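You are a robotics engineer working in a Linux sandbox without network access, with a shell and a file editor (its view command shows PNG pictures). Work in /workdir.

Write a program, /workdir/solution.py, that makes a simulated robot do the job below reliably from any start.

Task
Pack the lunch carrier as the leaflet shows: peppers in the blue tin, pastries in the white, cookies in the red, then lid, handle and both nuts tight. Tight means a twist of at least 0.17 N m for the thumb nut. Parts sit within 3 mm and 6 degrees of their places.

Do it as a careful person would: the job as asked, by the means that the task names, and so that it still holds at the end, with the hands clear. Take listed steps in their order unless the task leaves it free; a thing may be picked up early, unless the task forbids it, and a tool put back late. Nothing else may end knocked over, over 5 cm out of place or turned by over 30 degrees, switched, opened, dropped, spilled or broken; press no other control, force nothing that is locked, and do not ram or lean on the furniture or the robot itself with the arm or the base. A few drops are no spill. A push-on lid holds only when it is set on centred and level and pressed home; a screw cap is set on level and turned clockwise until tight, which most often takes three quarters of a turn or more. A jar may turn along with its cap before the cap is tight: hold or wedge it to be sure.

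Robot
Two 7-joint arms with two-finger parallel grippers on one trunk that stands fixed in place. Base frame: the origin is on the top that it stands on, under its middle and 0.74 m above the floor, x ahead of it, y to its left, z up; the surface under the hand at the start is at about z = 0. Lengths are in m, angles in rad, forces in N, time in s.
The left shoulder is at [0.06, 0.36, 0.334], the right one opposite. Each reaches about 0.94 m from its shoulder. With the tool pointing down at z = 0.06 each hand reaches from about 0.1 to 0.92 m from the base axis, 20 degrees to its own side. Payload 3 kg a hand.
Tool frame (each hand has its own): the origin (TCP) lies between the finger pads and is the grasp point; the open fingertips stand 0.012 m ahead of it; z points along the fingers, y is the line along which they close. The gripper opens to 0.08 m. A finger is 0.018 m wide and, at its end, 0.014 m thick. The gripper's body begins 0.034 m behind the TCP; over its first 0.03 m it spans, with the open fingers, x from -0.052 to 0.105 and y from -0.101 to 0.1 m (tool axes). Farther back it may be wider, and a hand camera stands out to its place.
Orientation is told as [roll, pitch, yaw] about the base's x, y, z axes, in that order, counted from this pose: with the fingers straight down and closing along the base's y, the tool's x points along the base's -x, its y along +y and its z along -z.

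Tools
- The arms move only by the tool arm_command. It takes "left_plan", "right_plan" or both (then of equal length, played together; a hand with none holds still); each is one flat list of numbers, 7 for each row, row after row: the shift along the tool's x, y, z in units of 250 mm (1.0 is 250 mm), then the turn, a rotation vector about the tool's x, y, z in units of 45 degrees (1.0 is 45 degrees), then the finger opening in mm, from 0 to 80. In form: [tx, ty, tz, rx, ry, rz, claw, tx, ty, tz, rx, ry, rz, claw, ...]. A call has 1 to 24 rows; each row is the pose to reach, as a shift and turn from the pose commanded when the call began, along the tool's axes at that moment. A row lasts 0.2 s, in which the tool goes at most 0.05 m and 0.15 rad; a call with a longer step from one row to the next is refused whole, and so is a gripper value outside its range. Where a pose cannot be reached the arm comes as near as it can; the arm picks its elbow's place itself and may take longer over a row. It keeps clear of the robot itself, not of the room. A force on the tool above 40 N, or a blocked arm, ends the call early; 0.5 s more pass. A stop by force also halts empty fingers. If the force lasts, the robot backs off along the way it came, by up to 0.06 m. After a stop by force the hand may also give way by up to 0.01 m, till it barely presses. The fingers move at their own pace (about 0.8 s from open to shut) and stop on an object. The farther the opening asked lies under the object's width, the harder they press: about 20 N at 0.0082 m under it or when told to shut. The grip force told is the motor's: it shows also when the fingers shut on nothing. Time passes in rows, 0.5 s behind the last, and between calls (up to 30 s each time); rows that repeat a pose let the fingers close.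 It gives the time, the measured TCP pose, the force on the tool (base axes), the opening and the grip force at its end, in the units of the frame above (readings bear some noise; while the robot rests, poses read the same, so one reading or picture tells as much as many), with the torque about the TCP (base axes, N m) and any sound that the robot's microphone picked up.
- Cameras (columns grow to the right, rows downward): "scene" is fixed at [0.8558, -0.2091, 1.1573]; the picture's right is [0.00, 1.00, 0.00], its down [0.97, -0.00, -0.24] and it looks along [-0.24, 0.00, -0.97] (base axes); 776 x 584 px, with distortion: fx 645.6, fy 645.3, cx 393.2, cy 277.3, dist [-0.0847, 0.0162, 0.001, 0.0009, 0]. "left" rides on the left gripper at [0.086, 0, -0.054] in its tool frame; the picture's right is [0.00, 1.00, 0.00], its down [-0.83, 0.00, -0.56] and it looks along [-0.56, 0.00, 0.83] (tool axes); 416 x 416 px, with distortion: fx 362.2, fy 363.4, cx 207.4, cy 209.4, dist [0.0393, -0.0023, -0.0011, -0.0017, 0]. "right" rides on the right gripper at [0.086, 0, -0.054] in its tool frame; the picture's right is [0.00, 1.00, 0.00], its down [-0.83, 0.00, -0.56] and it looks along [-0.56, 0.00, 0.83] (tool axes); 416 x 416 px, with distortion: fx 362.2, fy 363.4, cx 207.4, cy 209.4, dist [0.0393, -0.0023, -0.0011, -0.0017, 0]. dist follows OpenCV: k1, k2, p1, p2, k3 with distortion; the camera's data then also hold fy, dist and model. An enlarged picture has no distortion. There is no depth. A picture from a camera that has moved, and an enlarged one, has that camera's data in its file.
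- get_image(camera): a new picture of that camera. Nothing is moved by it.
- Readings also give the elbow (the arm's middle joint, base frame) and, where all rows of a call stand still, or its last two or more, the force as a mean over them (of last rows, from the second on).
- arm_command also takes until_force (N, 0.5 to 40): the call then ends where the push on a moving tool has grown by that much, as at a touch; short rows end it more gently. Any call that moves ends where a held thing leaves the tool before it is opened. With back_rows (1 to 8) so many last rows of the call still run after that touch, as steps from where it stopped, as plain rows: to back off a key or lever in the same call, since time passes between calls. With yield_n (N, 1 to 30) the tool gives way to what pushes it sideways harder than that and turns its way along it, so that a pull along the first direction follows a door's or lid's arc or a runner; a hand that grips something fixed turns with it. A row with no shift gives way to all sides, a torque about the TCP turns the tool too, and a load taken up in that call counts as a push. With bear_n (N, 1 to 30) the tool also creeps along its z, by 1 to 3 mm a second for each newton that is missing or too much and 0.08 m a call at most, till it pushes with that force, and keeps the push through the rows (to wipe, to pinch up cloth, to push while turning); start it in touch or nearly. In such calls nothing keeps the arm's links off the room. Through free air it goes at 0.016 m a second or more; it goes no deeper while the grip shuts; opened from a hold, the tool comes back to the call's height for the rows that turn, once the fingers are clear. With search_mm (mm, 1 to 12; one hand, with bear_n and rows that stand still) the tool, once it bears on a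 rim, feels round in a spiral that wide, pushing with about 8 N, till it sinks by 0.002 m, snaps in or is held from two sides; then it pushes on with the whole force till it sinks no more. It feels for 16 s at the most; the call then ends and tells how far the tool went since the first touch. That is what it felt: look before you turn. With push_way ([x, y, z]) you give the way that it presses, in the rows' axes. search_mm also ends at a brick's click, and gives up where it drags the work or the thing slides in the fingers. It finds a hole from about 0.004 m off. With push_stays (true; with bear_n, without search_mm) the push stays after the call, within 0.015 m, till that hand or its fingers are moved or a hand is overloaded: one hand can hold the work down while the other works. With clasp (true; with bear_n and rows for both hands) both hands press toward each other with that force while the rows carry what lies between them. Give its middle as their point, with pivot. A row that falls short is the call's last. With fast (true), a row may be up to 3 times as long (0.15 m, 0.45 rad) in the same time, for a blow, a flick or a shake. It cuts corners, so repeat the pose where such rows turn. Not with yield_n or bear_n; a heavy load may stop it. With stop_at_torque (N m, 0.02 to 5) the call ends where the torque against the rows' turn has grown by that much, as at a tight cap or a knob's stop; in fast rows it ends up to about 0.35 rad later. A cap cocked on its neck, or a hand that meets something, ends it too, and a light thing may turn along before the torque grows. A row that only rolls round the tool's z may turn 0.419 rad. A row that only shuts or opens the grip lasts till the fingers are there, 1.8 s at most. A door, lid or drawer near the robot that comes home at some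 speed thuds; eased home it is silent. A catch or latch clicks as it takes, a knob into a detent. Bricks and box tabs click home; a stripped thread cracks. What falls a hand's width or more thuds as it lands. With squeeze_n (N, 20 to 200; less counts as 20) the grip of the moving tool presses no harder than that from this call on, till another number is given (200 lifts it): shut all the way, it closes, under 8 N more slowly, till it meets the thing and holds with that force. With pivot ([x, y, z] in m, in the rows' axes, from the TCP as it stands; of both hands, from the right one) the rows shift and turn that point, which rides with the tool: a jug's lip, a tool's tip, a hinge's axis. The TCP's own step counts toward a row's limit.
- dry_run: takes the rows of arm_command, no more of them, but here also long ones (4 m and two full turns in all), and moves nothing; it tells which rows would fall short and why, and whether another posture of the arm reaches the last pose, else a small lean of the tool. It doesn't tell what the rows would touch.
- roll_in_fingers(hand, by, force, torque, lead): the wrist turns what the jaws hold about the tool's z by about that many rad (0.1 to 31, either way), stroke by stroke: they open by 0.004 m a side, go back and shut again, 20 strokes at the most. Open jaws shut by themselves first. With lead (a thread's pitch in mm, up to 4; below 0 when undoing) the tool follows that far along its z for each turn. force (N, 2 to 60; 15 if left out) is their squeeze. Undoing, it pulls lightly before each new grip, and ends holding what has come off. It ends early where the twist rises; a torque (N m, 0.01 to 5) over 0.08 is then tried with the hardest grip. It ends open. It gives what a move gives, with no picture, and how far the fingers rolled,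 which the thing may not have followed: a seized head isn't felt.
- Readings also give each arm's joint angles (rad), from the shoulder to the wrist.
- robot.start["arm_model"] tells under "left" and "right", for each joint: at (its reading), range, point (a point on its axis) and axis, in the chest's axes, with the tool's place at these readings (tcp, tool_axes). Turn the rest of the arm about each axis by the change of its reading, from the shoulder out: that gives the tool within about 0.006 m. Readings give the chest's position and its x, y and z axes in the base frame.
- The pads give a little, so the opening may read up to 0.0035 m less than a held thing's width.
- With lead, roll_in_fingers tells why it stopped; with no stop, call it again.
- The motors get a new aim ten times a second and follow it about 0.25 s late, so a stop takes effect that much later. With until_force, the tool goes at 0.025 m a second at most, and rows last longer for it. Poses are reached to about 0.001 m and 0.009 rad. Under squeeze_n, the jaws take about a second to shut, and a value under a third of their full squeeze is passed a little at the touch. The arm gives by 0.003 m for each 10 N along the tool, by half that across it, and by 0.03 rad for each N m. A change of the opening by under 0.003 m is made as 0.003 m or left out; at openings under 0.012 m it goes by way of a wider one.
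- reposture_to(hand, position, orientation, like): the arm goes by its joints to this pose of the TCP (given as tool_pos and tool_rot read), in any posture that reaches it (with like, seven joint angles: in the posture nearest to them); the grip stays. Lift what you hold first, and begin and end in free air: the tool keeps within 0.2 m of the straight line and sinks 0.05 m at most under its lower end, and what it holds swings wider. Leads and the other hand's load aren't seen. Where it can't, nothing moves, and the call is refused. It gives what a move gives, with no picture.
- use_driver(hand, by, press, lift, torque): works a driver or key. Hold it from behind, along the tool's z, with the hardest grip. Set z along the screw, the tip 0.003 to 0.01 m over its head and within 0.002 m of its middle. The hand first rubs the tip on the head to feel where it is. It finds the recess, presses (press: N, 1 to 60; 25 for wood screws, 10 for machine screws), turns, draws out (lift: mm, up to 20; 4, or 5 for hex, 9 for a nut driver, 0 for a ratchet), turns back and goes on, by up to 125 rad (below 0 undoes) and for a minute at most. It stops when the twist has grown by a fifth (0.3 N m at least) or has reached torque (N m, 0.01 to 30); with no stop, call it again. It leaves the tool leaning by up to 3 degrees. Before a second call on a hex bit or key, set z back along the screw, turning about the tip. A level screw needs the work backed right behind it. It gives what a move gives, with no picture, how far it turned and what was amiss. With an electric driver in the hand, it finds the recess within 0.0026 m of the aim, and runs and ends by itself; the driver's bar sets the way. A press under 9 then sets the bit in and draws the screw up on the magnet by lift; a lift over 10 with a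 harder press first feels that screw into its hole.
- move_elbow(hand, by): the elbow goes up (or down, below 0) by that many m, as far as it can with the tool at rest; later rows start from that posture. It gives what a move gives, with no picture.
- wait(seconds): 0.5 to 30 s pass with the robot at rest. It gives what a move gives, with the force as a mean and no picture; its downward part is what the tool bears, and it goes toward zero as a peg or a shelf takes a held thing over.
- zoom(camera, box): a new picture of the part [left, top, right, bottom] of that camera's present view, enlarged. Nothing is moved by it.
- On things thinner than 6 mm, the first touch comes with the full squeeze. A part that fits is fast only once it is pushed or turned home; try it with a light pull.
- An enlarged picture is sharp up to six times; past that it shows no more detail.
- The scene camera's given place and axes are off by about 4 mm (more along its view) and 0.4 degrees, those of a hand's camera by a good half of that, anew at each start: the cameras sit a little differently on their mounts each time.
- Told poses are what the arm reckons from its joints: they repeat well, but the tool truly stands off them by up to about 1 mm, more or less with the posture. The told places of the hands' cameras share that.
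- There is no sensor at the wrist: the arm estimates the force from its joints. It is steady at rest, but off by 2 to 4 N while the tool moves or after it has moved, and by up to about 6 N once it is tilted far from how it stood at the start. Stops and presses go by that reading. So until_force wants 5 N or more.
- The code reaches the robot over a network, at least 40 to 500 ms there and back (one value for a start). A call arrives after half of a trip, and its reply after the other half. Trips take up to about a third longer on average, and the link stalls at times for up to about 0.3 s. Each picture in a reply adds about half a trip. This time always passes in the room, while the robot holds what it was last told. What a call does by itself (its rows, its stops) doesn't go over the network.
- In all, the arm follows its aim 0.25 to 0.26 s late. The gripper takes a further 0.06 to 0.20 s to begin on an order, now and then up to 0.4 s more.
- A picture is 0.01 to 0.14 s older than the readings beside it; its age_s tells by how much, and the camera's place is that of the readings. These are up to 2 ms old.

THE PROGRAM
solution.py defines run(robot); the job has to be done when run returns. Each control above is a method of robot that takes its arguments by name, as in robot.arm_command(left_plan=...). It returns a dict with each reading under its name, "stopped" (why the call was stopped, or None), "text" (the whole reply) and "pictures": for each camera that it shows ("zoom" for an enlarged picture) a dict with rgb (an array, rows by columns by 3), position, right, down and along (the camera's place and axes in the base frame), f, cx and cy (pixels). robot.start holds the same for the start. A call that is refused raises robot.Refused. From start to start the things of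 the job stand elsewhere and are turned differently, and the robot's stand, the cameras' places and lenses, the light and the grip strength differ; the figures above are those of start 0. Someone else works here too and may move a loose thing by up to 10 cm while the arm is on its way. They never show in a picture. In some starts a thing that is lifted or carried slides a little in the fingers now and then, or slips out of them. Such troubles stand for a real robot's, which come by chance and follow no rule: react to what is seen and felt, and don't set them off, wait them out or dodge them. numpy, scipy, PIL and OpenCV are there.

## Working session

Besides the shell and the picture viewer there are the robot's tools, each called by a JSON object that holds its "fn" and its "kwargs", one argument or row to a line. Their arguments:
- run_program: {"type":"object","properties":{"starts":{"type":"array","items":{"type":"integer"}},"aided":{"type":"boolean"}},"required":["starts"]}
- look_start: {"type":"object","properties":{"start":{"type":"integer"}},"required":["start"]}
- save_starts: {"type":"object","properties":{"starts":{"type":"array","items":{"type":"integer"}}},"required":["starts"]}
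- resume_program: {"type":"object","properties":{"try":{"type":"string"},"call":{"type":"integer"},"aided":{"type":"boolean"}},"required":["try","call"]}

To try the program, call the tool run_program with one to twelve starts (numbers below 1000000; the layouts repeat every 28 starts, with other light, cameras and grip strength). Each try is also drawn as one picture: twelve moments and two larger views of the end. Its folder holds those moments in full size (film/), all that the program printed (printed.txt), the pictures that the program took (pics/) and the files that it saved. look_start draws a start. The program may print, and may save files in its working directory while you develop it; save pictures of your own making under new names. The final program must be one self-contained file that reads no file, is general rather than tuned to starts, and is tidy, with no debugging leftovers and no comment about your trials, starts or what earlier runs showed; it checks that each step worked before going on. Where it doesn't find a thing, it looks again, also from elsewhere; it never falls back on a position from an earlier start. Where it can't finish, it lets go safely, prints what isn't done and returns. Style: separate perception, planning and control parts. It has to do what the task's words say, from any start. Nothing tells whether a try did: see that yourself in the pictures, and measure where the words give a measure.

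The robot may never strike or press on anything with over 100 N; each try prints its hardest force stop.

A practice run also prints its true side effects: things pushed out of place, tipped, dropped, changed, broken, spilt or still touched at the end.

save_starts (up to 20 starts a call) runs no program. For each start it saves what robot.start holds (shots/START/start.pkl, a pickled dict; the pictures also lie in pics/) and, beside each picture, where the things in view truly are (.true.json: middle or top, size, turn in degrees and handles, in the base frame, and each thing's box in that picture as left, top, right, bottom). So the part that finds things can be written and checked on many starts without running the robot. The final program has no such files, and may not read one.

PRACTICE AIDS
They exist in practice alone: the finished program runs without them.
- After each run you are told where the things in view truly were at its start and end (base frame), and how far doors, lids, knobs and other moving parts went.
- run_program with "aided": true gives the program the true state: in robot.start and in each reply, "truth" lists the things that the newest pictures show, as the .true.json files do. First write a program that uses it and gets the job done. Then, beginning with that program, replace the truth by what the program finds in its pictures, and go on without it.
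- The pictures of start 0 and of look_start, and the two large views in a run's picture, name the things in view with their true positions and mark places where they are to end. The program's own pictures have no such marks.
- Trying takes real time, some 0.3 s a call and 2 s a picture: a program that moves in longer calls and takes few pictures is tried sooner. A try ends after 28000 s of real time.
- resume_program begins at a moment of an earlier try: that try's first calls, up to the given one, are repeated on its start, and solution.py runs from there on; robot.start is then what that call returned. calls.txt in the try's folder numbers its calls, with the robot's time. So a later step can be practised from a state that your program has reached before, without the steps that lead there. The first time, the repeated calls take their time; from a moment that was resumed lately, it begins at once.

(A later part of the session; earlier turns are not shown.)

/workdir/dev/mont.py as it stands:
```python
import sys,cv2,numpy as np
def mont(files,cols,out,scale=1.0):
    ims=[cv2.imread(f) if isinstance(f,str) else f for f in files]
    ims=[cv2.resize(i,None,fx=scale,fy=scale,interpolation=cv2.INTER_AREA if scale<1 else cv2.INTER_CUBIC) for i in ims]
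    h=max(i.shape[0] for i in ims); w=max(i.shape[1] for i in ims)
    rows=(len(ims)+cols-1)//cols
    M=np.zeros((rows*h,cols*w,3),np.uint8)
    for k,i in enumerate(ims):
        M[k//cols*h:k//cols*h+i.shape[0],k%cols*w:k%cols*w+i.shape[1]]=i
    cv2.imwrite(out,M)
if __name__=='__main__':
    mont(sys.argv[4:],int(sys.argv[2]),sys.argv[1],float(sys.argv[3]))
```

```bash
cd /workdir; cat src/a_geometry.py
```

```text
"""Pack the lunch carrier in the order that its leaflet shows.

The file has five parts: geometry (poses and the shapes of the parts and of the hand), perception
(pictures to poses), planning (poses to grips), control (grips to arm commands) and the job itself.
Lengths are in metres and angles in radians; the tables of shapes are written in millimetres.
"""
import itertools
from copy import copy
from dataclasses import dataclass, replace
from functools import cached_property, lru_cache, partial

import cv2
import numpy as np
from scipy.linalg import block_diag
from scipy.spatial import ConvexHull
from scipy.spatial.transform import Rotation

# ======================================================================================================
# Geometry
# ======================================================================================================

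MM = 0.001
DEG = np.pi / 180
X, Y, Z = np.eye(3)
DOWN = np.diag([-1.0, 1.0, -1.0])  # the tool's axes with the fingers straight down


def turn(axis, angle=1.0):
    return Rotation.from_rotvec(np.asarray(axis, float) * angle).as_matrix()


def turn_vector(rotation):
    return Rotation.from_matrix(rotation).as_rotvec()


def unit(vector):
    return vector / np.maximum(np.linalg.norm(vector, axis=-1, keepdims=True), 1e-12)


def wrap(angle, period=2 * np.pi):
    return (angle + period / 2) % period - period / 2


def bearing(vector):
    return float(np.arctan2(vector[1], vector[0]))


def angle_between(a, b):
    return float(np.arccos(np.clip(unit(a) @ unit(b), -1, 1)))


def angle_about(axis, a, b):
    """The angle from direction a to direction b, both across the axis."""
    return float(np.arctan2(axis @ np.cross(a, b), a @ b))


def shortest_turn(a, b):
    """The rotation that takes direction a to direction b."""
    axis = np.cross(a, b)
    return turn(unit(axis) if np.linalg.norm(axis) > 1e-9 else X, angle_between(a, b))


class Pose:
    """A rigid placement: position p and rotation R."""

    def __init__(self, p=(0.0, 0.0, 0.0), R=None):
        self.p = np.array(p, float)
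        self.R = np.eye(3) if R is None else np.array(R, float)

    def __matmul__(self, other):
        return Pose(self.p + self.R @ other.p, self.R @ other.R)

    def __call__(self, points):
        return np.asarray(points) @ self.R.T + self.p

    def inverse(self):
        return Pose(-self.R.T @ self.p, self.R.T)

    def shifted(self, shift):
        return Pose(self.p + shift, self.R)

    def raised(self, height):
        return self.shifted(Z * height)

    def turned(self, rotation):
        return Pose(self.p, rotation @ self.R)

    def spun(self, angle):
        """Turned about its own z."""
        return Pose(self.p, self.R @ turn(Z, angle))

    def toward(self, other, share):
        swing = turn_vector(self.R.T @ other.R)
        return Pose(self.p + share * (other.p - self.p), self.R @ turn(swing, share))

    def gap(self, other):
        """Distance and angle to another pose."""
        return np.linalg.norm(other.p - self.p), np.linalg.norm(turn_vector(self.R.T @ other.R))

    def levelled(self, z):
        """Standing flat at a height."""
        return Pose((*self.p[:2], z), turn(Z, self.yaw))

    @property
    def yaw(self):
        return float(np.arctan2(self.R[1, 0] - self.R[0, 1], self.R[0, 0] + self.R[1, 1]))

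    @property
    def tilt(self):
        return angle_between(self.R[:, 2], Z)


def circle(radius, z, x=0.0, count=48):
    a = np.linspace(0, 2 * np.pi, count, endpoint=False)
    return np.c_[x + radius * np.cos(a), radius * np.sin(a), np.full(count, float(z))] * MM


class Solid:
    """A convex piece. With a floor it is a cup, open at its top: what lies inside is seen through the opening."""

    def __init__(self, points, coarse=None, floor=None, drawn=True, paint=None):
        self.points, self.coarse = points, points if coarse is None else coarse
        self.planes = np.unique(ConvexHull(self.coarse).equations.round(5), axis=0)
        self.middle = (self.points.min(0) + self.points.max(0)) / 2
        self.radius = np.linalg.norm(self.points - self.middle, axis=1).max()
        self.floor, self.drawn, self.paint = floor, drawn, paint

    def moved(self, pose):
        floor = None if self.floor is None else self.floor + pose.p[2] / MM
        return Solid(pose(self.points), pose(self.coarse), floor, self.drawn, self.paint)

    def distance(self, points):
        """A lower bound of each point's distance from the piece; negative inside."""
        return (points @ self.planes[:, :3].T + self.planes[:, 3]).max(1)

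    @cached_property
    def skin(self):
        """Points all over the surface; of a cup, round the inside of its rim too and not over its opening."""
        spacing = 4 * MM if self.radius < 0.15 else 12 * MM
        spans = [np.linspace(a, b, int((b - a) / spacing) + 2) for a, b in zip(self.points.min(0), self.points.max(0))]
        grid = np.stack(np.meshgrid(*spans), -1).reshape(-1, 3)
        heights = grid @ self.planes[:, :3].T + self.planes[:, 3]
        depth = heights.max(1, keepdims=True)
        points = (grid - depth * self.planes[heights.argmax(1), :3])[np.abs(depth[:, 0]) < spacing / 2]
        points = np.vstack([points, self.points[::1 + len(self.points) // 100]])
        if self.floor is not None:
            rim = circle(TIN_INSIDE, self.points[:, 2].max() / MM, count=120)
            points = np.vstack([points[np.hypot(points[:, 0], points[:, 1]) > TIN_INSIDE * MM], rim])
        return points

    def hides(self, points, eye, margin):
        """Which points are hidden from the eye by the piece, grown by the margin."""
        rays = unit(eye - points)
        near = np.linalg.norm(np.cross(self.middle - points, rays), axis=1) < self.radius + abs(margin)
        hidden = np.zeros(len(points), bool)
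        if near.any():
            height = points[near] @ self.planes[:, :3].T + self.planes[:, 3] - margin
            rate = rays[near] @ self.planes[:, :3].T
            reach = -height / np.where(np.abs(rate) < 1e-9, 1e-9, rate)
            enter = np.where(rate < -1e-9, reach, 0.0).max(1)
            exits = np.where(rate >= -1e-9, reach, np.inf)
            leave = np.minimum(exits.min(1), np.linalg.norm(eye - points[near], axis=1))
            through = enter < leave
            if self.floor is not None:
                by_the_top = self.planes[exits.argmin(1), 2] > 0.99
                rim = points[near] + rays[near] * leave[:, None]
                in_opening = np.hypot(rim[:, 0], rim[:, 1]) < TIN_INSIDE * MM
                through &= ~(by_the_top & in_opening & (np.hypot(points[near, 0], points[near, 1]) < TIN_OUTSIDE * MM))
            hidden[near] = through
        return hidden


def lathe(profile, x=0.0, **options):
    """A convex solid of revolution from (radius, z) pairs."""
    facets = 32 if max(r for r, _ in profile) > 40 else 16
    return Solid(np.vstack([circle(r, z, x, 64) for r, z in profile]),
                 np.vstack([circle(r, z, x, facets) for r, z in profile]), **options)


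def corners(xs, ys, zs):
    return np.array(list(itertools.product(xs, ys, zs)), float) * MM


def ring(radius, z, x=0.0):
    """A round edge as points and their tangents."""
    points = circle(radius, z, x, int(np.clip(radius * 2.5, 16, 72)))
    return points, unit(np.roll(points, -1, 0) - np.roll(points, 1, 0))


def line(start, end, count):
    start, end = np.array(start) * MM, np.array(end) * MM
    shares = (np.arange(count)[:, None] + 0.5) / count
    return start + shares * (end - start), np.tile(unit(end - start), (count, 1))


@dataclass
class Shape:
    """What a part looks like: convex pieces, whose outlines show, and sharp edges."""
    solids: list
    edges: list
    centre: np.ndarray
    radius: float
    round: bool = True
    foot: float = 0.0  # the radius, in millimetres, of a base that is not drawn

    @cached_property
    def skin(self):
        return np.vstack([solid.skin for solid in self.solids])


ROD_X, ROD_TOP = 70.0, 165.0
TIN_OUTSIDE, TIN_INSIDE, TIN_FOOT, TIN_FLOOR, DIVIDER_TOP = 57.0, 54.6, 6.0, 6.0, 15.0
TIN_HEIGHT = {'blue tin': 56.0, 'white tin': 44.0, 'red tin': 36.0}
LUG_TOP, LUG_BOTTOM = 10.0, 16.0  # below the tin's rim
MAT_TOP = 8.0
SIDES = (-1, 1)


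def tin_shape(height, crossed, paint):
    solids = [lathe([(TIN_OUTSIDE, TIN_FOOT), (TIN_OUTSIDE, height - 0.2)], floor=TIN_FLOOR, paint=paint),
              Solid(corners((-1.4, 1.4), (-53, 53), (TIN_FLOOR, DIVIDER_TOP)), drawn=False)]
    if crossed:
        solids.append(Solid(corners((-53, 53), (-1.4, 1.4), (TIN_FLOOR, DIVIDER_TOP)), drawn=False))
    edges = [ring(TIN_OUTSIDE, height - 0.2)]
    for side in SIDES:
        solids.append(lathe([(9, height - LUG_BOTTOM), (9, height - LUG_TOP)], side * ROD_X))
        edges += [ring(radius, height - LUG_TOP, side * ROD_X) for radius in (3.8, 8.8)]
    return Shape(solids, edges, np.array([0, 0, height - 10]) * MM, 80 * MM, round=False, foot=53)


def frame_shape():
    solids = [lathe([(57, 0), (57, 9.3)], floor=4.3, paint='pale')]
    for side in SIDES:
        solids.append(Solid(corners((side * 56, side * 79.5), (-8.75, 8.75), (0, 4))))
        solids.append(lathe([(3, 8), (3, ROD_TOP - 1.5), (2, ROD_TOP)], side * ROD_X))
    return Shape(solids, [ring(57, 9.3)], np.array([0, 0, 75]) * MM, 115 * MM, round=False)


def lid_shape():
    solids = [lathe([(57, 6.3), (57, 8.3), (40, 12.4), (12, 14.3)], paint='red'),
              lathe([(13, 17.3), (13, 25.8), (12.6, 26.3)], paint='steel')]
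    return Shape(solids, [ring(12.8, 26.2)], np.array([0, 0, 12]) * MM, 58 * MM, foot=53)


def handle_shape():
    grip = np.vstack([circle(r, x, count=16) for r, x in ((6, -25.7), (7.75, -13), (7.75, 13), (6, 25.7))])
    solids = [Solid(corners((-63.5, 63.5), (-10, 10), (0, 3.8)), paint='steel'),
              Solid(grip @ turn(Y, np.pi / 2).T + Z * 36.2 * MM, paint='wood')]
    edges = []
    for side in SIDES:
        solids.append(lathe([(9, 0), (9, 3.8)], side * ROD_X))
        solids.append(lathe([(2, 4), (2, 32)], side * 34))
        edges.append(ring(3.7, 3.8, side * ROD_X))
    return Shape(solids, edges, np.array([0, 0, 14]) * MM, 80 * MM, round=False)


def round_shape(profiles, paints, edges=()):
    solids = [lathe(profile, paint=paint) for profile, paint in zip(profiles, paints)]
    top = max(z for profile in profiles for _, z in profile)
    radius = max(np.hypot(r, z - top / 2) for profile in profiles for r, z in profile)
    return Shape(solids, [ring(r, z) for r, z in edges], Z * top / 2 * MM, radius * MM)


def mat_shape(depth, width):
    solid = Solid(corners((-depth / 2, depth / 2), (-width / 2, width / 2), (0, MAT_TOP)), paint='teal')
    return Shape([solid], [], solid.middle, solid.radius, round=False)


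def leaflet_shape():
    """A sheet that leans back on its stand, with the origin at the middle of its foot."""
    stand = Solid(np.vstack([corners((0, -200), (-211, 211), (0,)), corners((-150,), (-211, 211), (260,))]),
                  drawn=False, paint='paper')
    edges = [line((0, -211, 0), (0, 211, 0), 50)] + [line((0, 211 * side, 0), (-86, 211 * side, 150), 25) for side in SIDES]
    return Shape([stand], edges, np.array([-25, 0, 20]) * MM, stand.radius, round=False)


SHAPES = {
    'frame': frame_shape(),
    'lid': lid_shape(),
    'handle': handle_shape(),
    'blue tin': tin_shape(TIN_HEIGHT['blue tin'], True, 'blue'),
    'white tin': tin_shape(TIN_HEIGHT['white tin'], False, 'pale'),
    'red tin': tin_shape(TIN_HEIGHT['red tin'], True, 'red'),
    'pepper': round_shape([[(11, 0), (18.2, 6), (19.6, 27), (15.75, 37)], [(13.6, 37), (12, 40), (4, 41.4)]],
                          ['green', 'red']),
    'pastry': round_shape([[(20.7, 0), (22.8, 2), (24.4, 6), (24.5, 17.5), (23.3, 19.8), (18, 21.2)]], ['baked']),
    'cookie': round_shape([[(14, 0), (17.8, 2.2), (19.85, 4.3), (19.85, 10.7), (16, 16), (6, 19.3)], [(4.5, 19), (4, 21), (1, 22)]],
                          ['baked', None]),
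    'nut': round_shape([[(12.3, 0), (12.3, 12)]], ['brass'], [(12.2, 12), (3.2, 12)]),
    'food mat': mat_shape(300, 330),
    'tin mat': mat_shape(300, 370),
    'leaflet': leaflet_shape(),
}
MATS = ('food mat', 'tin mat')
FIXTURES = (*MATS, 'leaflet')
FOODS = ('pepper', 'pastry', 'cookie')
FALLEN_TILT = {'pepper': 86 * DEG, 'nut': 90 * DEG, 'handle': 94 * DEG}  # how the parts that can fall over come to lie
PARTS = {'blue tin': 1, 'pepper': 4, 'white tin': 1, 'pastry': 2, 'red tin': 1, 'cookie': 4, 'lid': 1, 'handle': 1, 'nut': 2}


@dataclass(eq=False)
class Body:
    """A part at a pose."""
    kind: str
    pose: Pose
    quality: float = 0.0
    shape: Shape = None

    def __post_init__(self):
        self.shape = self.shape or SHAPES[self.kind]

    @property
    def centre(self):
        return self.pose(self.shape.centre)

    @property
    def skin(self):
        return self.pose(self.shape.skin)

    @property
    def fallen(self):
        return self.pose.tilt > 50 * DEG

    def distance(self, points):
        local = self.pose.inverse()(np.atleast_2d(points))
        return np.min([solid.distance(local) for solid in self.shape.solids], axis=0)

    def at(self, pose):
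        return Body(self.kind, pose, self.quality, self.shape)


def united(first, *others):
    """Bodies that stand on one another, as one body with the pose of the first."""
    pieces = [(body.shape, first.pose.inverse() @ body.pose) for body in (first, *others)]
    solids = [solid.moved(pose) for shape, pose in pieces for solid in shape.solids]
    edges = [(pose(points), tangents @ pose.R.T) for shape, pose in pieces for points, tangents in shape.edges]
    return Body(first.kind, first.pose, shape=replace(first.shape, solids=solids, edges=edges))


# The hand in its tool frame: z along the fingers, y along their travel.
FINGER_TIP = 12 * MM
CAMERA_AT = np.array([86, 0, -54]) * MM
CAMERA_TILT = np.arctan2(0.563, 0.8264)
CAMERA = Pose(CAMERA_AT, turn(Y, -CAMERA_TILT) @ turn(Z, np.pi / 2))  # columns: right, down, along
FINGER = [Solid(corners((-9, 9), (0, 14.5), (12, -6))),
          Solid(np.vstack([corners((-9.5, 9.5), (4, 15.5), (-5,)), corners((-10.5, 10.5), (8, 22), (-16,)),
                           corners((-10.5, 10.5), (10, 27.5), (-26, -34))]))]
CAMERA_HOUSING = Solid(CAMERA(corners((-14, 14), (-14, 14), (-27, -1))))
HAND = [
    Solid(np.vstack([corners((-19, 19), (-102, 102), (-34,)), corners((-21, 21), (-102, 102), (-106,)),
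                     corners((-32, 32), (-18, 18), (-92, -106))])),
    Solid(corners((-53, -28), (-17, 17), (-41, -78))),
    Solid(np.vstack([corners((28,), (-6, 6), (-85, -98)), corners((90,), (-6, 6), (-60, -73))])),
    lathe([(45, -106), (45, -165), (52, -190), (52, -290)]),
    Solid(corners((-26, 26), (-102, 102), (-106, -148))),
    CAMERA_HOUSING,
]


def hand_pieces(tool, opening):
    """The hand's convex pieces, each with its pose."""
    places = [tool @ Pose(side * opening / 2 * Y, np.diag([side, side, 1.0])) for side in SIDES]
    return list(itertools.product(FINGER, places)) + [(piece, tool) for piece in HAND]


@lru_cache(maxsize=32)
def hand_skin(opening):
    """Points all over the hand, in its tool frame."""
    return np.vstack([pose(piece.skin) for piece, pose in hand_pieces(Pose(), opening)])


UPPER_ARM, FOREARM, ELBOW_OFFSET = 316 * MM, 384 * MM, 82.5 * MM  # the elbow stands off the axes of both links
WRIST_BACK, WRIST_OFFSET = 207 * MM, 88 * MM  # the forearm's end: behind the TCP, and off the tool's axis
JOINT_RANGES = np.array([  # the parts that are used: the elbow and the wrist are never stretched out straight
    (-2.83, 1.35), (-1.69, 1.69), (-2.83, 2.83), (0.85, 3.0), (-1.9, 1.9), (0.08, 3.09), (-3.6, 2.03)])
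JOINT_EASE = np.array([0.3, 0.3, 0.3, 0.2, 0.3, 0.3, 0.3])  # how far from its ends a joint is at ease
EASY_REACH = 0.69  # from the shoulder to the forearm's end
WRIST_MIDDLE = JOINT_RANGES[6].mean()
FOREARM_BULGE = np.array([  # the forearm bulges toward the robot's middle: back from its end, and sideways
    (0, 0), (0, 40), (0, 82), (80, 70), (160, 50), (240, 25)]) * MM
LINK_BALL = np.vstack([circle(55 * np.sin(a), -55 * np.cos(a), count=24) for a in np.linspace(0.1, np.pi / 2, 6)])


def corner(side, other, opposite):
    """A triangle's angle between two of its sides."""
    return np.arccos(np.clip((side ** 2 + other ** 2 - opposite ** 2) / (2 * side * other), -1, 1))


class Posture:
    """An arm with its tool at a pose and its elbow up. The left arm (sign 1) is the mirror image of the right one."""

    def __init__(self, shoulder, sign, tool):
        axis, back = tool.R[:, 2], tool(-Z * WRIST_BACK)
        upper, lower = np.hypot([UPPER_ARM, FOREARM], ELBOW_OFFSET)
        offset, forearm = np.zeros(3), unit(back - shoulder)
        for share in (1, 1, 0.7, 0.7, 0.7, 0.7):
            offset = unit(offset + share * (unit(forearm - forearm @ axis * axis) - offset))
            span = back - WRIST_OFFSET * offset - shoulder
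            length, ahead = np.linalg.norm(span), unit(span * (1, 1, 0))
            slope = np.arcsin(span[2] / length)
            rise = slope + corner(length, upper, lower) + np.arctan(ELBOW_OFFSET / UPPER_ARM)
            fall = slope - corner(length, lower, upper) - np.arctan(ELBOW_OFFSET / FOREARM)
            forearm = np.cos(fall) * ahead + np.sin(fall) * Z
        self.tool, self.shoulder, self.wrist, self.forearm = tool, shoulder, shoulder + span, forearm
        self.upper_arm = np.cos(rise) * ahead + np.sin(rise) * Z
        self.elbow = shoulder + UPPER_ARM * self.upper_arm + ELBOW_OFFSET * (np.sin(rise) * ahead - np.cos(rise) * Z)
        self.elbow_axis, wrist_axis = np.array([-ahead[1], ahead[0], 0]), np.cross(offset, axis)
        self.forearm_ends = [(self.wrist, -sign * wrist_axis)]
        if forearm @ axis > np.cos(0.4):  # a nearly straight wrist may also stay on the shoulder's side
            self.forearm_ends.append((back - WRIST_OFFSET * unit(ahead - ahead @ axis * axis), -sign * self.elbow_axis))
        twist = sign * angle_about(forearm, wrist_axis, self.elbow_axis)
        roll = sign * angle_about(axis, -tool.R[:, 0], offset)
        self.joints = np.array([-sign * bearing(ahead), np.pi / 2 - rise, 0, rise - fall, twist,
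                                np.arctan2(forearm @ offset, forearm @ axis), WRIST_MIDDLE + wrap(roll - WRIST_MIDDLE)])

    @property
    def skin(self):
        """Points on the underside of the links. The more the hand leans, the lower they may hang."""
        middles = [self.shoulder + np.outer(np.linspace(0.3, 1, 5) * UPPER_ARM, self.upper_arm),
                   self.elbow + np.outer((-55 * MM, 0, 55 * MM), self.elbow_axis),
                   self.wrist - np.outer(np.linspace(0.1, 1, 7) * FOREARM, self.forearm),
                   *(end + FOREARM_BULGE @ (-self.forearm, sideways) for end, sideways in self.forearm_ends)]
        return (np.vstack(middles)[:, None] + LINK_BALL).reshape(-1, 3) - Z * 30 * MM * np.hypot(*self.tool.R[:2, 2])

    @property
    def eased(self):
        """The tool's pose, drawn toward the shoulder if the arm has to stretch for it."""
        span = self.wrist - self.shoulder
        return self.tool.shifted(-unit(span * (1, 1, 0)) * max(0.0, np.linalg.norm(span) - EASY_REACH))

    @property
    def strain(self):
        """A charge, comparable to seconds, for joints near their ends and for reaching in front of the other shoulder."""
        slack = np.minimum(self.joints - JOINT_RANGES[:, 0], JOINT_RANGES[:, 1] - self.joints)
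        across = max(0.0, -np.sign(self.shoulder[1]) * self.tool.p[1] - 0.27)
        return np.inf if slack.min() < 0 else 30 * np.maximum(0, JOINT_EASE - slack).sum() + 250 * across
```

```bash
cd /workdir; cat src/b_fit.py; cat dev/astray.py; cat dev/wrap.py
```

```text
# ======================================================================================================
# Perception: pictures, and the fitting of known shapes to their edges
# ======================================================================================================

class View:
    """One picture with its camera. `blinds` are placed solids that may hide what is looked for."""

    def __init__(self, picture, mount=None, blinds=()):
        self.rgb = np.asarray(picture['rgb'])
        axes = np.c_[picture['right'], picture['down'], picture['along']]
        self.told = Pose(picture['position'], Rotation.from_matrix(axes).as_matrix())
        self.mount = mount or Pose()
        self.focal = np.array([picture['f'], picture.get('fy', picture['f'])], float)
        self.middle = np.array([picture['cx'], picture['cy']], float)
        self.lens = np.array(picture.get('dist', np.zeros(5)), float)
        self.size = np.array(self.rgb.shape[1::-1])
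        self.blinds = list(blinds)
        self.slip = np.zeros(3)
        red, green, blue = cv2.split(cv2.GaussianBlur(self.rgb.astype(np.float32), (0, 0), 0.8))
        self.tones = cv2.merge([(red + green + blue) / 3, 1.6 * (red - green), 1.6 * ((red + green) / 2 - blue)])

    @property
    def camera(self):
        return (self.told @ self.mount).shifted(self.slip)

    def project(self, points):
        local = self.camera.inverse()(np.atleast_2d(points))
        x, y = np.clip(local[:, :2] / np.maximum(local[:, 2:], 1e-3), -2, 2).T
        k1, k2, p1, p2, _ = self.lens
        r2 = x * x + y * y
        grow = 1 + k1 * r2 + k2 * r2 * r2
        bent = np.c_[x * grow + 2 * p1 * x * y + p2 * (r2 + 2 * x * x),
                     y * grow + p1 * (r2 + 2 * y * y) + 2 * p2 * x * y]
        return bent * self.focal + self.middle

    def rays(self, pixels):
        matrix = np.array([[self.focal[0], 0, self.middle[0]], [0, self.focal[1], self.middle[1]], [0, 0, 1]])
        flat = cv2.undistortPoints(np.array(pixels, float).reshape(-1, 1, 2), matrix, self.lens)[:, 0]
        return unit(np.c_[flat, np.ones(len(flat))] @ self.camera.R.T)

    def on_plane(self, pixels, z):
        rays, eye = self.rays(pixels), self.camera.p
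        return eye + rays * (z - eye[2]) / np.minimum(rays[:, 2:], -1e-3)

    def scale(self, point):
        """Pixels per metre at a point."""
        return self.focal[0] / max((point - self.camera.p) @ self.camera.R[:, 2], 0.02)

    @cached_property
    def bared(self):
        """The same view, as if nothing hid any of it and it had no border."""
        view = copy(self)
        view.blinds, view.inside = [], lambda pixels: np.ones(len(pixels), bool)
        return view

    @cached_property
    def free_area(self):
        """A mask of the picture without its border and its blinds."""
        mask = np.pad(np.ones(self.size[::-1] - 6, np.uint8), 3)
        for solid, pose, _ in self.blinds:
            if self.camera.inverse()(pose(solid.points))[:, 2].min() > 0.01:
                hull = cv2.convexHull(self.project(pose(solid.points)).astype(np.int32))
                cv2.fillConvexPoly(mask, hull, 0)
        return cv2.erode(mask, np.ones((9, 9)))

    def inside(self, pixels, border=3):
        return ((pixels > border) & (pixels < self.size - 1 - border)).all(1)

    def sees(self, points, blinds=()):
        """Which points lie in the picture and are not hidden."""
        points = np.atleast_2d(points)
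        seen, eye = self.inside(self.project(points)), self.camera.p
        for solid, pose, margin in itertools.chain(self.blinds, blinds):
            back = pose.inverse()
            seen &= ~solid.hides(back(points), back(eye), margin)
        return seen


def sample(image, pixels):
    pixels = np.asarray(pixels, np.float32)
    return cv2.remap(image, pixels[..., 0], pixels[..., 1], cv2.INTER_LINEAR, borderMode=cv2.BORDER_REPLICATE)


def blinds_of(bodies, margin=0.7 * MM):
    return [(solid, body.pose, margin) for body in bodies for solid in body.shape.solids]


def outline(view, points):
    """Evenly spaced points on the outline of a convex piece, with the outline's direction."""
    pixels = view.project(points)
    order = cv2.convexHull(pixels.astype(np.float32), returnPoints=False)[:, 0]
    order = np.append(order, order[0])
    run = np.r_[0, np.cumsum(np.linalg.norm(np.diff(pixels[order], axis=0), axis=1))]
    count = int(np.clip(run[-1] / 4, 12, 110))
    stations = (np.arange(count) + 0.5) * run[-1] / count
    leg = np.clip(np.searchsorted(run, stations) - 1, 0, len(order) - 2)
    share = ((stations - run[leg]) / np.maximum(run[leg + 1] - run[leg], 1e-9))[:, None]
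    start, end = points[order[leg]], points[order[leg + 1]]
    return start + share * (end - start), unit(end - start)


def contours(view, body, blinds=()):
    """The visible contour points of a body and their normals in the picture."""
    solids = body.shape.solids
    curves = [outline(view, body.pose(solid.points)) for solid in solids if solid.drawn]
    curves += [(body.pose(points), tangents @ body.pose.R.T) for points, tangents in body.shape.edges]
    points, tangents = (np.vstack(part) for part in zip(*curves))
    lifted = points + unit(view.camera.p - points) * 2.5 * MM
    seen = view.sees(lifted, [(solid, body.pose, -0.35 * MM) for solid in solids] + list(blinds))
    points, tangents = points[seen], tangents[seen]
    run = unit(view.project(points + tangents * 1e-4) - view.project(points))
    return points, np.c_[run[:, 1], -run[:, 0]]


def edge_peaks(view, pixels, normals, reach):
    """Along each normal, the offsets and strengths (0 to 1) of the clearest edges within reach."""
    step = max(1.0, reach / 16)
    offsets = np.arange(-reach - 2 * step, reach + 2.01 * step, step)
    along = np.c_[-normals[:, 1], normals[:, 0]][:, None]
    spots = pixels[:, None] + offsets[None, :, None] * normals[:, None]
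    profile = sum(sample(view.tones, spots + side * 1.5 * along) for side in (-1, 0, 1)) / 3
    slope = np.linalg.norm(profile[:, 2:] - profile[:, :-2], axis=2) / (profile[:, 1:-1, 0] + 50)
    before, here, after = slope[:, :-2], slope[:, 1:-1], slope[:, 2:]
    strength = np.where((here >= before) & (here > after), here ** 2 / (here ** 2 + 0.11 ** 2), 0)
    fine = 0.5 * (before - after) / np.minimum(before - 2 * here + after, -1e-9)
    best = np.argsort(-strength * np.exp(-0.5 * (offsets[2:-2] / reach) ** 2), axis=1)[:, :4]
    rows = np.arange(len(pixels))[:, None]
    return offsets[2:-2][best] + step * np.clip(fine[rows, best], -1, 1), strength[rows, best]


def belief(shifts, turns, axes=np.eye(3)):
    """How firmly a pose is known, from its spreads in millimetres and degrees along and about some axes."""
    spreads = np.broadcast_to(shifts, 3) * MM, np.broadcast_to(turns, 3) * DEG
    return block_diag(*(axes @ np.diag(spread ** -2.0) @ axes.T for spread in spreads))


LOOSE = belief(5, 10)
RESTING = belief((20, 20, 0.02), (0.01, 0.01, 20))  # flat on its support, anywhere
STANDING = belief((2.5, 2.5, 0.02), (0.01, 0.01, 1.5))  # flat on its support, about where it was last seen
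MOUNTED, FIXED = belief(2, 0.3), belief(1e-4, 1e-5)
PRESENT, CERTAIN = 0.38, 0.5  # the least quality of a fit that counts: for an expected pose, and for any pose
EDGE_NOISE = 2.0  # pixels; neighbouring samples share their errors, so this is set high


def fit(bodies, views, beliefs, reach=4 * MM, scenery=(), calibrate=False, nudge=()):
    """Move the bodies until their contours lie on the pictures' edges. Returns the merit of the outcome.

    `beliefs` tells for each body how firmly its present pose is known. Each view may slip off its told place a little;
    with `calibrate`, the mount of the camera that took them is fitted too. `nudge` offsets the start of the search.
    Each body's quality is set to the share of its contour that found an edge.
    """
    starts = [Pose(body.centre, body.pose.R) for body in bodies]
    first_view, first_mount = 6 * len(bodies), 6 * len(bodies) + 3 * len(views)
    slip = (0.4 if calibrate else 1.2) * MM
    prior = block_diag(*beliefs, np.eye(3 * len(views)) / slip ** 2, MOUNTED if calibrate else FIXED)

    def offsets():
        moves = [np.r_[body.centre - start.p, turn_vector(body.pose.R @ start.R.T)] for body, start in zip(bodies, starts)]
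        mount = np.r_[views[0].mount.p, turn_vector(views[0].mount.R)] * calibrate
        return np.concatenate(moves + [view.slip for view in views] + [mount])

    def move(change):
        for b, body in enumerate(bodies):
            rotation = turn(change[6 * b + 3:6 * b + 6]) @ body.pose.R
            body.pose = Pose(body.centre + change[6 * b:6 * b + 3] - rotation @ body.shape.centre, rotation)
        for v, view in enumerate(views):
            view.slip = view.slip + change[first_view + 3 * v:first_view + 3 * v + 3]
            if calibrate:
                view.mount = view.mount @ Pose(change[first_mount:first_mount + 3], turn(change[first_mount + 3:]))

    move(np.r_[nudge, np.zeros(len(prior) - len(nudge))] - offsets() * (np.arange(len(prior)) >= first_view))
    for narrowing in (1.0, 0.5, 0.25, 0.1):
        marks = []
        for (b, body), (v, view) in itertools.product(enumerate(bodies), enumerate(views)):
            others = blinds_of([other for other in (*bodies, *scenery) if other is not body])
            points, normals = contours(view, body, others)
            if len(points) > 5:
                span = max(3.0, reach * narrowing * view.scale(body.centre))
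                pixels = view.project(points)
                peaks, strengths = edge_peaks(view, pixels, normals, span)
                targets = (pixels * normals).sum(1)[:, None] + peaks
                marks.append((b, v, body.pose.inverse()(points), normals, targets, strengths, span))
        for tightening in (0.6, 0.45, 0.33):
            normal_matrix, pull, support = prior.copy(), -prior @ offsets(), np.zeros((len(bodies), 2))
            for b, v, local, normals, targets, strengths, span in marks:
                body, view = bodies[b], views[v]
                points, camera = body.pose(local), view.camera
                misses = targets - (view.project(points) * normals).sum(1)[:, None]
                likely = strengths * np.exp(-0.5 * (misses / (span * tightening)) ** 2)
                miss = (likely * misses).sum(1) / (likely.sum(1) + 1e-9)
                weight = likely.sum(1) / (likely.sum(1) + 0.25) / max(EDGE_NOISE, span * tightening) ** 2
                seen = camera.inverse()(points)
                slope = np.c_[normals, -(normals * seen[:, :2]).sum(1) / seen[:, 2]] * view.focal[0] / seen[:, 2:]
                world = slope @ camera.R.T
                jacobian = np.c_[world, np.cross(points - body.centre, world), -world, -slope, -np.cross(seen, slope)]
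                if body.shape.round:
                    jacobian[:, 3:6] -= np.outer(jacobian[:, 3:6] @ body.pose.R[:, 2], body.pose.R[:, 2])
                slots = np.r_[6 * b + np.arange(6), first_view + 3 * v + np.arange(3), first_mount + np.arange(6)]
                normal_matrix[np.ix_(slots, slots)] += jacobian.T @ (jacobian * weight[:, None])
                pull[slots] += jacobian.T @ (weight * miss)
                tolerance = max(1.2, 0.4 * MM * view.scale(body.centre))
                support[b] += (strengths * np.exp(-0.5 * (misses / tolerance) ** 2)).max(1).sum(), len(points)
            move(np.linalg.solve(normal_matrix, pull))
    for body, (found, sought) in zip(bodies, support):
        body.quality = found / max(sought, 25)
    return sum(body.quality for body in bodies) - 0.003 * offsets() @ prior @ offsets()


def fit_well(bodies, views, beliefs, reach=4 * MM, scenery=(), calibrate=False):
    """Fit from several starts and keep the best outcome, since a contour may lock on to a neighbouring edge."""
    poses, nudges = [body.pose for body in bodies], [()]
    for b, (body, firmness) in enumerate(zip(bodies, beliefs)):
        for block, step in ((np.s_[:3], 4 * MM), (np.s_[3:], 5 * DEG))[:1 if body.shape.round else 2]:
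            values, axes = np.linalg.eigh(firmness[block, block])
            nudges += [np.r_[np.zeros(6 * b + (block.start or 0)), side * step * axis]
                       for value, axis in zip(values, axes.T) if value ** -0.5 > 0.39 * step for side in SIDES]

    def merit(nudge):
        for body, pose in zip(bodies, poses):
            body.pose = pose
        return fit(bodies, views, beliefs, reach, scenery, calibrate, nudge)

    merit(max(nudges, key=merit))
import os; os.environ['OMP_NUM_THREADS'] = os.environ['OPENBLAS_NUM_THREADS'] = '1'
import sys, re; sys.path.insert(0,'/workdir/dev')
from lib import *
cv2.setNumThreads(1)
NAMES = {'blue food tin': 'blue tin', 'white food tin': 'white tin', 'red food tin': 'red tin', 'stuffed pepper': 'pepper', 'coiled pastry': 'pastry', 'syrup cookie': 'cookie', 'carrier lid': 'lid', 'carrier handle': 'handle'}
mid = lambda b: b.pose((b.shape.skin.min(0) + b.shape.skin.max(0)) / 2)
def series(run):
    out, extra = [], []
    for f in sorted(glob.glob(run + '/drop*.pkl')):
        d = loaddrop(f); kind = d['kind']
        if not d['views']: continue
        others = d['table'].bodies() + extra; t0 = time.process_time()
        spot = np.r_[d['lost'].centre[:2], 0.04]
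        n = len(lodgings(d['views'], kind, spot, others))
        b = find_astray(d['views'], kind, spot, others)
        T = [t for t in d['truth'] if NAMES.get(t['name']) == kind]
        t = b and T and min(T, key=lambda t: np.linalg.norm(mid(b) - t['centre']))
        text = f"{f[23:-4]} {kind} n{n} cpu {time.process_time() - t0:.0f} " + (fmt(b) if b else 'NONE') + (f" err {np.round((mid(b) - t['centre']) / MM)} tilt {t['tilt']}" if t else '')
        im = np.hstack([draw(v, [b] if b else [], 1, others) for v in d['views']]); cv2.putText(im, f[23:-4].replace('/drop', ' '), (5, 20), 0, 0.7, (255, 255, 255), 2)
        if b: extra.append(b)
        out.append((text, im))
    return out
def lodged51(k):
    d = loadfit(f'/workdir/runs/030_start51/fit{k:03d}_check.pkl'); fr = d['after'][1]; fr = Body('frame', fr.pose); t0 = time.process_time()
    b = find_astray(d['views'], 'blue tin', fr.pose.p + Z * 0.03, [fr])
    return [(f'51/{k} cpu {time.process_time() - t0:.0f} {b and (fmt(b), mid(b))}', np.hstack([draw(v, [b] if b else [], 1, [fr]) for v in d['views']]))]
def job(a): return lodged51(a) if isinstance(a, int) else series(a)
if __name__ == '__main__':
    from multiprocessing import Pool
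    jobs = [j for j in sorted(set(os.path.dirname(f) for f in glob.glob('/workdir/runs/*/drop*.pkl'))) + [7, 9] if re.search((sys.argv + ['.'])[1], str(j))]
    with Pool(2) as p: R = sum(p.map(job, jobs, 1), [])
    for t, _ in R: print(t)
    cv2.imwrite('/workdir/v/a.png', tile([i for _, i in R], 3, (660, 330)))


# ---------------------------------------------------------------- development wrapper
import base64, pickle, time, sys, traceback
np.set_printoptions(precision=2, suppress=True, linewidth=200)
CALLS, CLOCK, SHOT, LAST = [0], [0.0], [0], []
def fmt(b): return f"{b.kind} p={np.round(b.pose.p*1000,2)} yaw={b.pose.yaw/DEG:.1f} tilt={b.pose.tilt/DEG:.1f} q={b.quality:.2f}"
LOG, TRUTH, JOINTS = open('log.txt', 'w'), open('truth.txt', 'w'), open('joints.txt', 'w')
def log(*a): print(f'[{CALLS[0]:4d} {CLOCK[0]:6.1f}]', *a, file=LOG, flush=True)
def say(*a): log(*a); print(f'[{CALLS[0]} {CLOCK[0]:.0f}]', *a)
def draw(view, bodies, scenery=(), k=2):
    im = cv2.resize(np.ascontiguousarray(view.rgb[:, :, ::-1]), None, fx=k, fy=k, interpolation=cv2.INTER_CUBIC)
    for b in bodies:
        P, N = contours(view, b, blinds_of([o for o in (*bodies, *scenery) if o is not b]))
        for u in (view.project(P) if len(P) else ()):
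            cv2.circle(im, tuple(np.round(((u + 0.5) * k - 0.5) * 16).astype(int)), 14, (0, 255, 0), -1, cv2.LINE_AA, 4)
    return im
class Spy:
    def __init__(self, robot, start): self._r, self.start, self.Refused = robot, start, robot.Refused
    def __getattr__(self, name):
        def call(**kw):
            r = getattr(self._r, name)(**kw)
            CALLS[0] += 1; CLOCK[0] = r.get('time_s', CLOCK[0])
            if name in ('get_image', 'zoom') and r.get('truth'):
                print(CALLS[0], kw.get('camera'), repr([(t['name'], t.get('centre'), t.get('yaw'), t.get('tilt'), t.get('foot_top_z'), {k: v for k, v in t.items() if k not in ('name', 'centre', 'yaw', 'tilt', 'foot_top_z', 'size', 'box')}) for t in r['truth']]), file=TRUTH, flush=True)
            if 'left_joint angles' in r: print(CALLS[0], r['left_joint angles'], r['right_joint angles'], file=JOINTS, flush=True)
            if name == 'dry_run':
                if 'fall short' in r['text']: log('   dry', list(kw), r['text'][:160].replace('\n', ' '))
            elif name == 'move_elbow': log('    elbow', kw['hand'], np.array(r[kw['hand'] + '_joint angles']), r['stopped'] or '', [l for l in r['text'].splitlines() if 'leant' in l] or '')
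            elif name not in ('get_image', 'zoom'):
                sides = LAST[:] = [s for s in ('left', 'right') if f'{s}_plan' in kw or kw.get('hand') == s] or LAST
                extra = [l for l in r['text'].splitlines() if not l.startswith(('left_', 'right_', 'chest', 'time')) and 'joints allow' not in l]
                log('   ', name[:3], {k: len(v) // 7 if 'plan' in k else v for k, v in kw.items()},
                    *[f"{s[0]} {np.array(r[s + '_tool_pos']) * 1000} h{r[s + '_tool_rot'][2] / DEG:.1f} F{np.array(r[s + '_ft_force'])} Tz{r[s + '_ft_torque'][2]} w{r[s + '_gripper_width'] * 1000:.1f}/{r[s + '_gripper_force']}" for s in sides],
                    (r['stopped'] or '')[-110:], ' '.join(extra)[:200] if not r['stopped'] or len(extra) > 1 else '')
            return r
        return call
def plain(b): return (b.kind, b.pose.p.tolist(), b.pose.R.tolist())
def unplain(t): return Body(t[0], Pose(t[1], t[2]))
def plainview(v):
    return dict(png=cv2.imencode('.png', np.ascontiguousarray(v.rgb))[1], told=(v.told.p, v.told.R), mount=(v.mount.p, v.mount.R), focal=v.focal, middle=v.middle, lens=v.lens,
                blinds=[((FINGER + HAND).index(s), p.p, p.R, m) for s, p, m in v.blinds])
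def shown(caller, before, bodies, views, scenery, extra='', **dump):
    SHOT[0] += 1
    log(f' fit{SHOT[0]:03d}', caller, '|', ' | '.join(f'{fmt(b)} d={(b.centre - a.centre) / MM} r={turn_vector(b.pose.R @ a.pose.R.T) / DEG}' for a, b in zip(before, bodies)),
        'slips', [np.round(v.slip / MM, 1).tolist() for v in views], extra)
    cv2.imwrite(f'fit{SHOT[0]:03d}_{caller}.jpg', np.hstack([cv2.resize(draw(v, bodies, scenery), (832, 832)) for v in views]), [cv2.IMWRITE_JPEG_QUALITY, 88])
    pickle.dump(dict(dump, bodies=[plain(b) for b in before], after=[plain(b) for b in bodies], views=[plainview(v) for v in views], scenery=[plain(b) for b in scenery]), open(f'fit{SHOT[0]:03d}_{caller}.pkl', 'wb'))
_fit_well, _refit = fit_well, refit
def fit_well(bodies, views, beliefs, reach=4 * MM, scenery=(), calibrate=False):
    before, t = [b.at(b.pose) for b in bodies], time.process_time()
    _fit_well(bodies, views, beliefs, reach, scenery, calibrate)
    extra = f'paint {paint_match(bodies[0], views, scenery):.2f} cpu {time.process_time() - t:.1f}' + (f' mount {views[0].mount.p / MM} {turn_vector(views[0].mount.R) / DEG}' if calibrate else '')
    shown(sys._getframe(1).f_code.co_name, before, bodies, views, scenery, extra, beliefs=beliefs, reach=reach)
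def refit(body, views, mats, scenery=(), reach=6 * MM, least_paint=0.0):
    out = _refit(body, views, mats, scenery, reach, least_paint)
    if sys._getframe(1).f_code.co_name == 'pick': shown('pick', [body], [out], views, scenery, mats=mats and [plain(b) for b in mats])
    return out
def traced(cls, name, describe=lambda *a: ''):
    inner = getattr(cls, name)
    def outer(self, *a, **k):
        log(name, *[x.kind if hasattr(x, 'kind') else x.side if hasattr(x, 'side') else '' for x in a])
        t = time.process_time()
        try: out = inner(self, *a, **k)
        except Mishap as m:
            if not getattr(m, 'told', 0): log('MISHAP in', name, m); m.told = 1
            raise
        except (ValueError, IndexError) as m:
            if not getattr(m, 'told', 0): log('MISHAP BUG', traceback.format_exc()); m.told = 1
            raise
        text = describe(self, out, *a)
        if text: log(name, '->', text, f'cpu {time.process_time() - t:.1f}')
        return out
    setattr(cls, name, outer)
def way_text(self, w, *a):
    if not w: return 'none'
    return f'{w.arm.side} pick {w.pick.p / MM} h{heading_of(w.pick) / DEG:.0f} lean {angle_between(w.pick.R[:, 2], -Z) / DEG:.0f} release {w.release.p / MM} h{heading_of(w.release) / DEG:.0f} lean {angle_between(w.release.R[:, 2], -Z) / DEG:.0f} gripcost {w.grip.cost}'
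traced(Crew, 'choose', way_text)
traced(Crew, 'survey', lambda self, out: '\n' + '\n'.join(fmt(b) for b in self.table.bodies()))
traced(Crew, 'inspect', lambda self, out, body: fmt(body))
traced(Crew, 'pick', lambda self, out, *a: str(out))
traced(Crew, 'set_down')
traced(Crew, 'gauge', lambda self, out, arm, *a: f'load in tool {arm.load.pose.p / MM} nominal {arm.transfer.grip.pose.inverse().p / MM} rot {turn_vector(arm.load.pose.R @ arm.transfer.grip.pose.R) / DEG}')
traced(Packer, 'confirm', lambda self, out, place, *a: f'rel {place.base(self.table).pose.inverse()(self.table.carrier[-1].pose.p) / MM} want {place.spot} error {place.error(self.table, self.table.carrier[-1])[0] / MM:.1f} mm {place.error(self.table, self.table.carrier[-1])[1] / DEG:.1f} deg')
for _n in ('fetch', 'rearrange', 'fill', 'stack', 'tighten', 'screw', 'take_stock', 'retire'):
    if hasattr(Packer, _n): traced(Packer, _n)
_play = play
def play(routes, **options):
    plans = {arm: arm.plan(route[:ROWS_PER_CALL]) for arm, route in routes.items()}
    ends = {arm: ([p for p in route[:ROWS_PER_CALL] if isinstance(p, Pose)] or [None])[-1] for arm, route in routes.items()}
    stopped = _play(routes, **options)
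    for arm, end in ends.items():
        if end and not stopped and not arm.is_at(end, 4 * MM, 2 * DEG):
            log('STALL', arm.side, 'want', end.p / MM, f'h{heading_of(end) / DEG:.0f}', 'gap', arm.tool.gap(end)[0] / MM, arm.tool.gap(end)[1] / DEG, arm.joints, arm.other.joints,
                arm.robot.dry_run(**{f'{arm.side}_plan': np.ravel(arm.plan(straight(arm.aim, end)[:24])).tolist()})['text'][:400])
    return stopped
traced(Arm, 'twist', lambda self, out, *a: f'{out:.2f}')
def checkpoint(self):
    st = self.left.robot.start
    state = dict(calls=CALLS[0], shot=SHOT[0], table={k: [plain(b) for b in getattr(self.table, k)] for k in ('fixtures', 'loose', 'carrier')},
                 arms={a.side: (a.mount.p.tolist(), a.mount.R.tolist(), float(a.claw)) for a in self.arms},
                 start={'chest position': list(st['chest position']), 'arm_model': st['arm_model'],
                        'lens': {s: {k: st['pictures'][s][k] for k in ('f', 'cx', 'cy')} for s in ('left', 'right')}})
    open(f'state{INDEX[0]:02d}.txt', 'w').write(repr(dict(state, index=INDEX[0])))
_persist, _steps, INDEX = Packer.persist, Packer.steps, [0]
def persist(self, name, step):
    if not self.table.carrier:
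        try: self.take_stock()
        except Mishap as m: log('first survey failed', m)
    INDEX[0] += 1
    if self.table.carrier and not any(a.load for a in self.arms): checkpoint(self)
    log('=====', INDEX[0], name)
    if INDEX[0] >= STOP_AT: raise SystemExit
    done = _persist(self, name, step)
    log('done' if done else 'FAILED', name)
    return done
Packer.persist = persist
_run = run
def run(robot):
    start = dict(robot.start)
    if STATE:
        if 'left_joint angles' not in start: start = dict(robot.wait(seconds=0.5)); STATE['calls'] += 1
        CALLS[0], SHOT[0] = STATE['calls'], STATE['shot']
        start.update({k: v for k, v in STATE['start'].items() if k != 'lens'})
        start['pictures'] = {s: dict(v, rgb=np.zeros((416, 416, 3))) for s, v in STATE['start']['lens'].items()}
        def steps(self):
            for k, v in STATE['table'].items(): setattr(self.table, k, [unplain(t) for t in v])
            for a in self.arms:
                p, R, a.claw = STATE['arms'][a.side]; a.mount = Pose(p, R)
            INDEX[0] = STATE.get('index', len(self.table.carrier)) - 1
            return _steps(self)[INDEX[0]:]
        Packer.steps = steps
    try: _run(Spy(robot, start))
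    except SystemExit: say('stopped as asked')
    except Exception: log(traceback.format_exc()); print(traceback.format_exc()[-300:])
    say('end')
```

```bash
cd /workdir; cat dev/ed.py; cat dev/lib.py | head -60; grep -h " pick |" runs/030_*/log.txt runs/029_*/log.txt 2>/dev/null | sed -E 's/.*pick \| ([a-z ]+) p=.*q=([0-9.]+).*/\1 \2/' | sort | awk '{k=$1; v=$NF; a[k]=a[k]" "v} END {for (k in a) print k, a[k]}'
```

```text
A, B, C, D, E, F = [f'/workdir/src/{n}.py' for n in ('a_geometry', 'b_fit', 'c_find', 'd_plan', 'e_control', 'f_job')]
def sub(path, old, new):
    s = open(path).read()
    assert s.count(old) == 1, (path, old, s.count(old))
    open(path, 'w').write(s.replace(old, new))
def between(path, first, last, new):
    s = open(path).read()
    assert s.count(first) == 1, (path, first, s.count(first))
    a = s.index(first); b = s.index(last, a) if last else len(s)
    open(path, 'w').write(s[:a] + new + s[b:])
import glob, json, sys, time, pickle, os
sys.path.insert(0,'/workdir/dev')
from mont import mont
for _f in sorted(glob.glob('/workdir/src/[a-z]_*.py')):
    exec(compile(open(_f).read(), _f, 'exec'))
np.set_printoptions(precision=4, suppress=True, linewidth=170)
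def loadpic(f):
    d = json.load(open(f[:-4] + '.json')); d['rgb'] = cv2.imread(f)[:, :, ::-1].copy(); return d
def tool_of(view): return view.told @ CAMERA.inverse()
def loadview(f, mount=None, opening=0.08):
    v = View(loadpic(f), mount)
    if opening is not None: v.blinds = [(s, p, 1.5*MM) for s, p in hand_pieces(tool_of(v), opening)[:4]]
    return v
def draw(view, bodies, k=2, scenery=(), col=(0,255,0)):
    im = cv2.resize(np.ascontiguousarray(view.rgb[:, :, ::-1]), None, fx=k, fy=k, interpolation=cv2.INTER_CUBIC)
    for b in bodies:
        P, N = contours(view, b, blinds_of([o for o in (*bodies, *scenery) if o is not b]))
        if len(P):
            for u in view.project(P):
                cv2.circle(im, tuple(np.round(((u + 0.5) * k - 0.5) * 16).astype(int)), 16, col, -1, cv2.LINE_AA, 4)
    return im
def fmt(b): return f"{b.kind} p={np.round(b.pose.p*1000,2)} yaw={b.pose.yaw/DEG:.2f} tilt={b.pose.tilt/DEG:.1f} q={b.quality:.2f}"
def survey_views(d):
    fs = [f for f in sorted(glob.glob(d + '/pics/*.png')) if '000_' not in f][:6]
    return [loadview(f) for f in fs]
def survey_truth(d):
    T = {}
    for l in json.load(open(d + '/truth.json')):
        for t in l: T[(t['name'], round(t['centre'][0], 2), round(t['centre'][1], 2))] = t
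    return list(T.values())
def unplain(t): return Body(t[0], Pose(t[1], t[2]))
def loadfit(f):
    d = pickle.load(open(f, 'rb')); V = []
    for v in d['views']:
        R = v['told'][1]
        V.append(View(dict(rgb=cv2.imdecode(v['png'], 1), position=v['told'][0], right=R[:, 0], down=R[:, 1], along=R[:, 2], f=v['focal'][0], fy=v['focal'][1], cx=v['middle'][0], cy=v['middle'][1], dist=v['lens']),
                      Pose(*v['mount']), [((FINGER + HAND)[i], Pose(p, R), m) for i, p, R, m in v['blinds']]))
    d['views'] = V
    for k in ('bodies', 'after', 'scenery', 'mats'):
        if d.get(k): d[k] = [unplain(t) for t in d[k]]
    return d
def plainviews(vs):
    V = []
    for v in vs:
        R = v['told'][1]
        V.append(View(dict(rgb=cv2.imdecode(v['png'], 1), position=v['told'][0], right=R[:, 0], down=R[:, 1], along=R[:, 2], f=v['focal'][0], fy=v['focal'][1], cx=v['middle'][0], cy=v['middle'][1], dist=v['lens']),
                      Pose(*v['mount']), [((FINGER + HAND)[i], Pose(p, R), m) for i, p, R, m in v['blinds']]))
    return V
def loaddrop(f):
    d = pickle.load(open(f, 'rb')); d['views'] = plainviews(d['views']); T = Table()
    for k, v in d['table'].items(): setattr(T, k, [unplain(t) for t in v])
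    d['table'], d['lost'], d['place'] = T, unplain(d['lost']), unplain(d['place'])
    return d
def tile(ims, cols, size=None):
    ims = [cv2.resize(i, size, interpolation=cv2.INTER_AREA) if size else i for i in ims]
    ims += [np.zeros_like(ims[0])] * (-len(ims) % cols)
    return np.vstack([np.hstack(ims[k:k + cols]) for k in range(0, len(ims), cols)])
pastry  0.77 0.82 0.84 0.88 0.89 0.89 0.90 0.91
nut  0.79 0.80 0.81 0.81 0.82 0.82 0.82 0.84 0.84
red  0.66 0.73 0.76 0.78 0.80 0.89
lid  0.84 0.84 0.85 0.86
white  0.61 0.67 0.68 0.75
pepper  0.00 0.03 0.35 0.35 0.35 0.35 0.35 0.35 0.36 0.36 0.36 0.36 0.36 0.36 0.36 0.36 0.36 0.36 0.36 0.36 0.36 0.36 0.36 0.36 0.36 0.36 0.36 0.36 0.36 0.36 0.36 0.36 0.36 0.37 0.39 0.41 0.42 0.44 0.45 0.53 0.60 0.61 0.61 0.61 0.63 0.65 0.66 0.67 0.67 0.67 0.68 0.68 0.68 0.68 0.68 0.68 0.68 0.69 0.69 0.69 0.69 0.70 0.70 0.70 0.70 0.71 0.71 0.71 0.72 0.72 0.72 0.72 0.73 0.74 0.74 0.75 0.75 0.76 0.77 0.79 0.80 0.81
handle  0.57 0.63 0.63 0.71 0.73
cookie  0.47 0.59 0.81 0.82 0.83 0.83 0.83 0.85 0.86 0.86 0.86 0.86 0.86 0.86 0.86 0.87 0.87 0.89
blue  0.62 0.63 0.67 0.68 0.69 0.69 0.70 0.74
```

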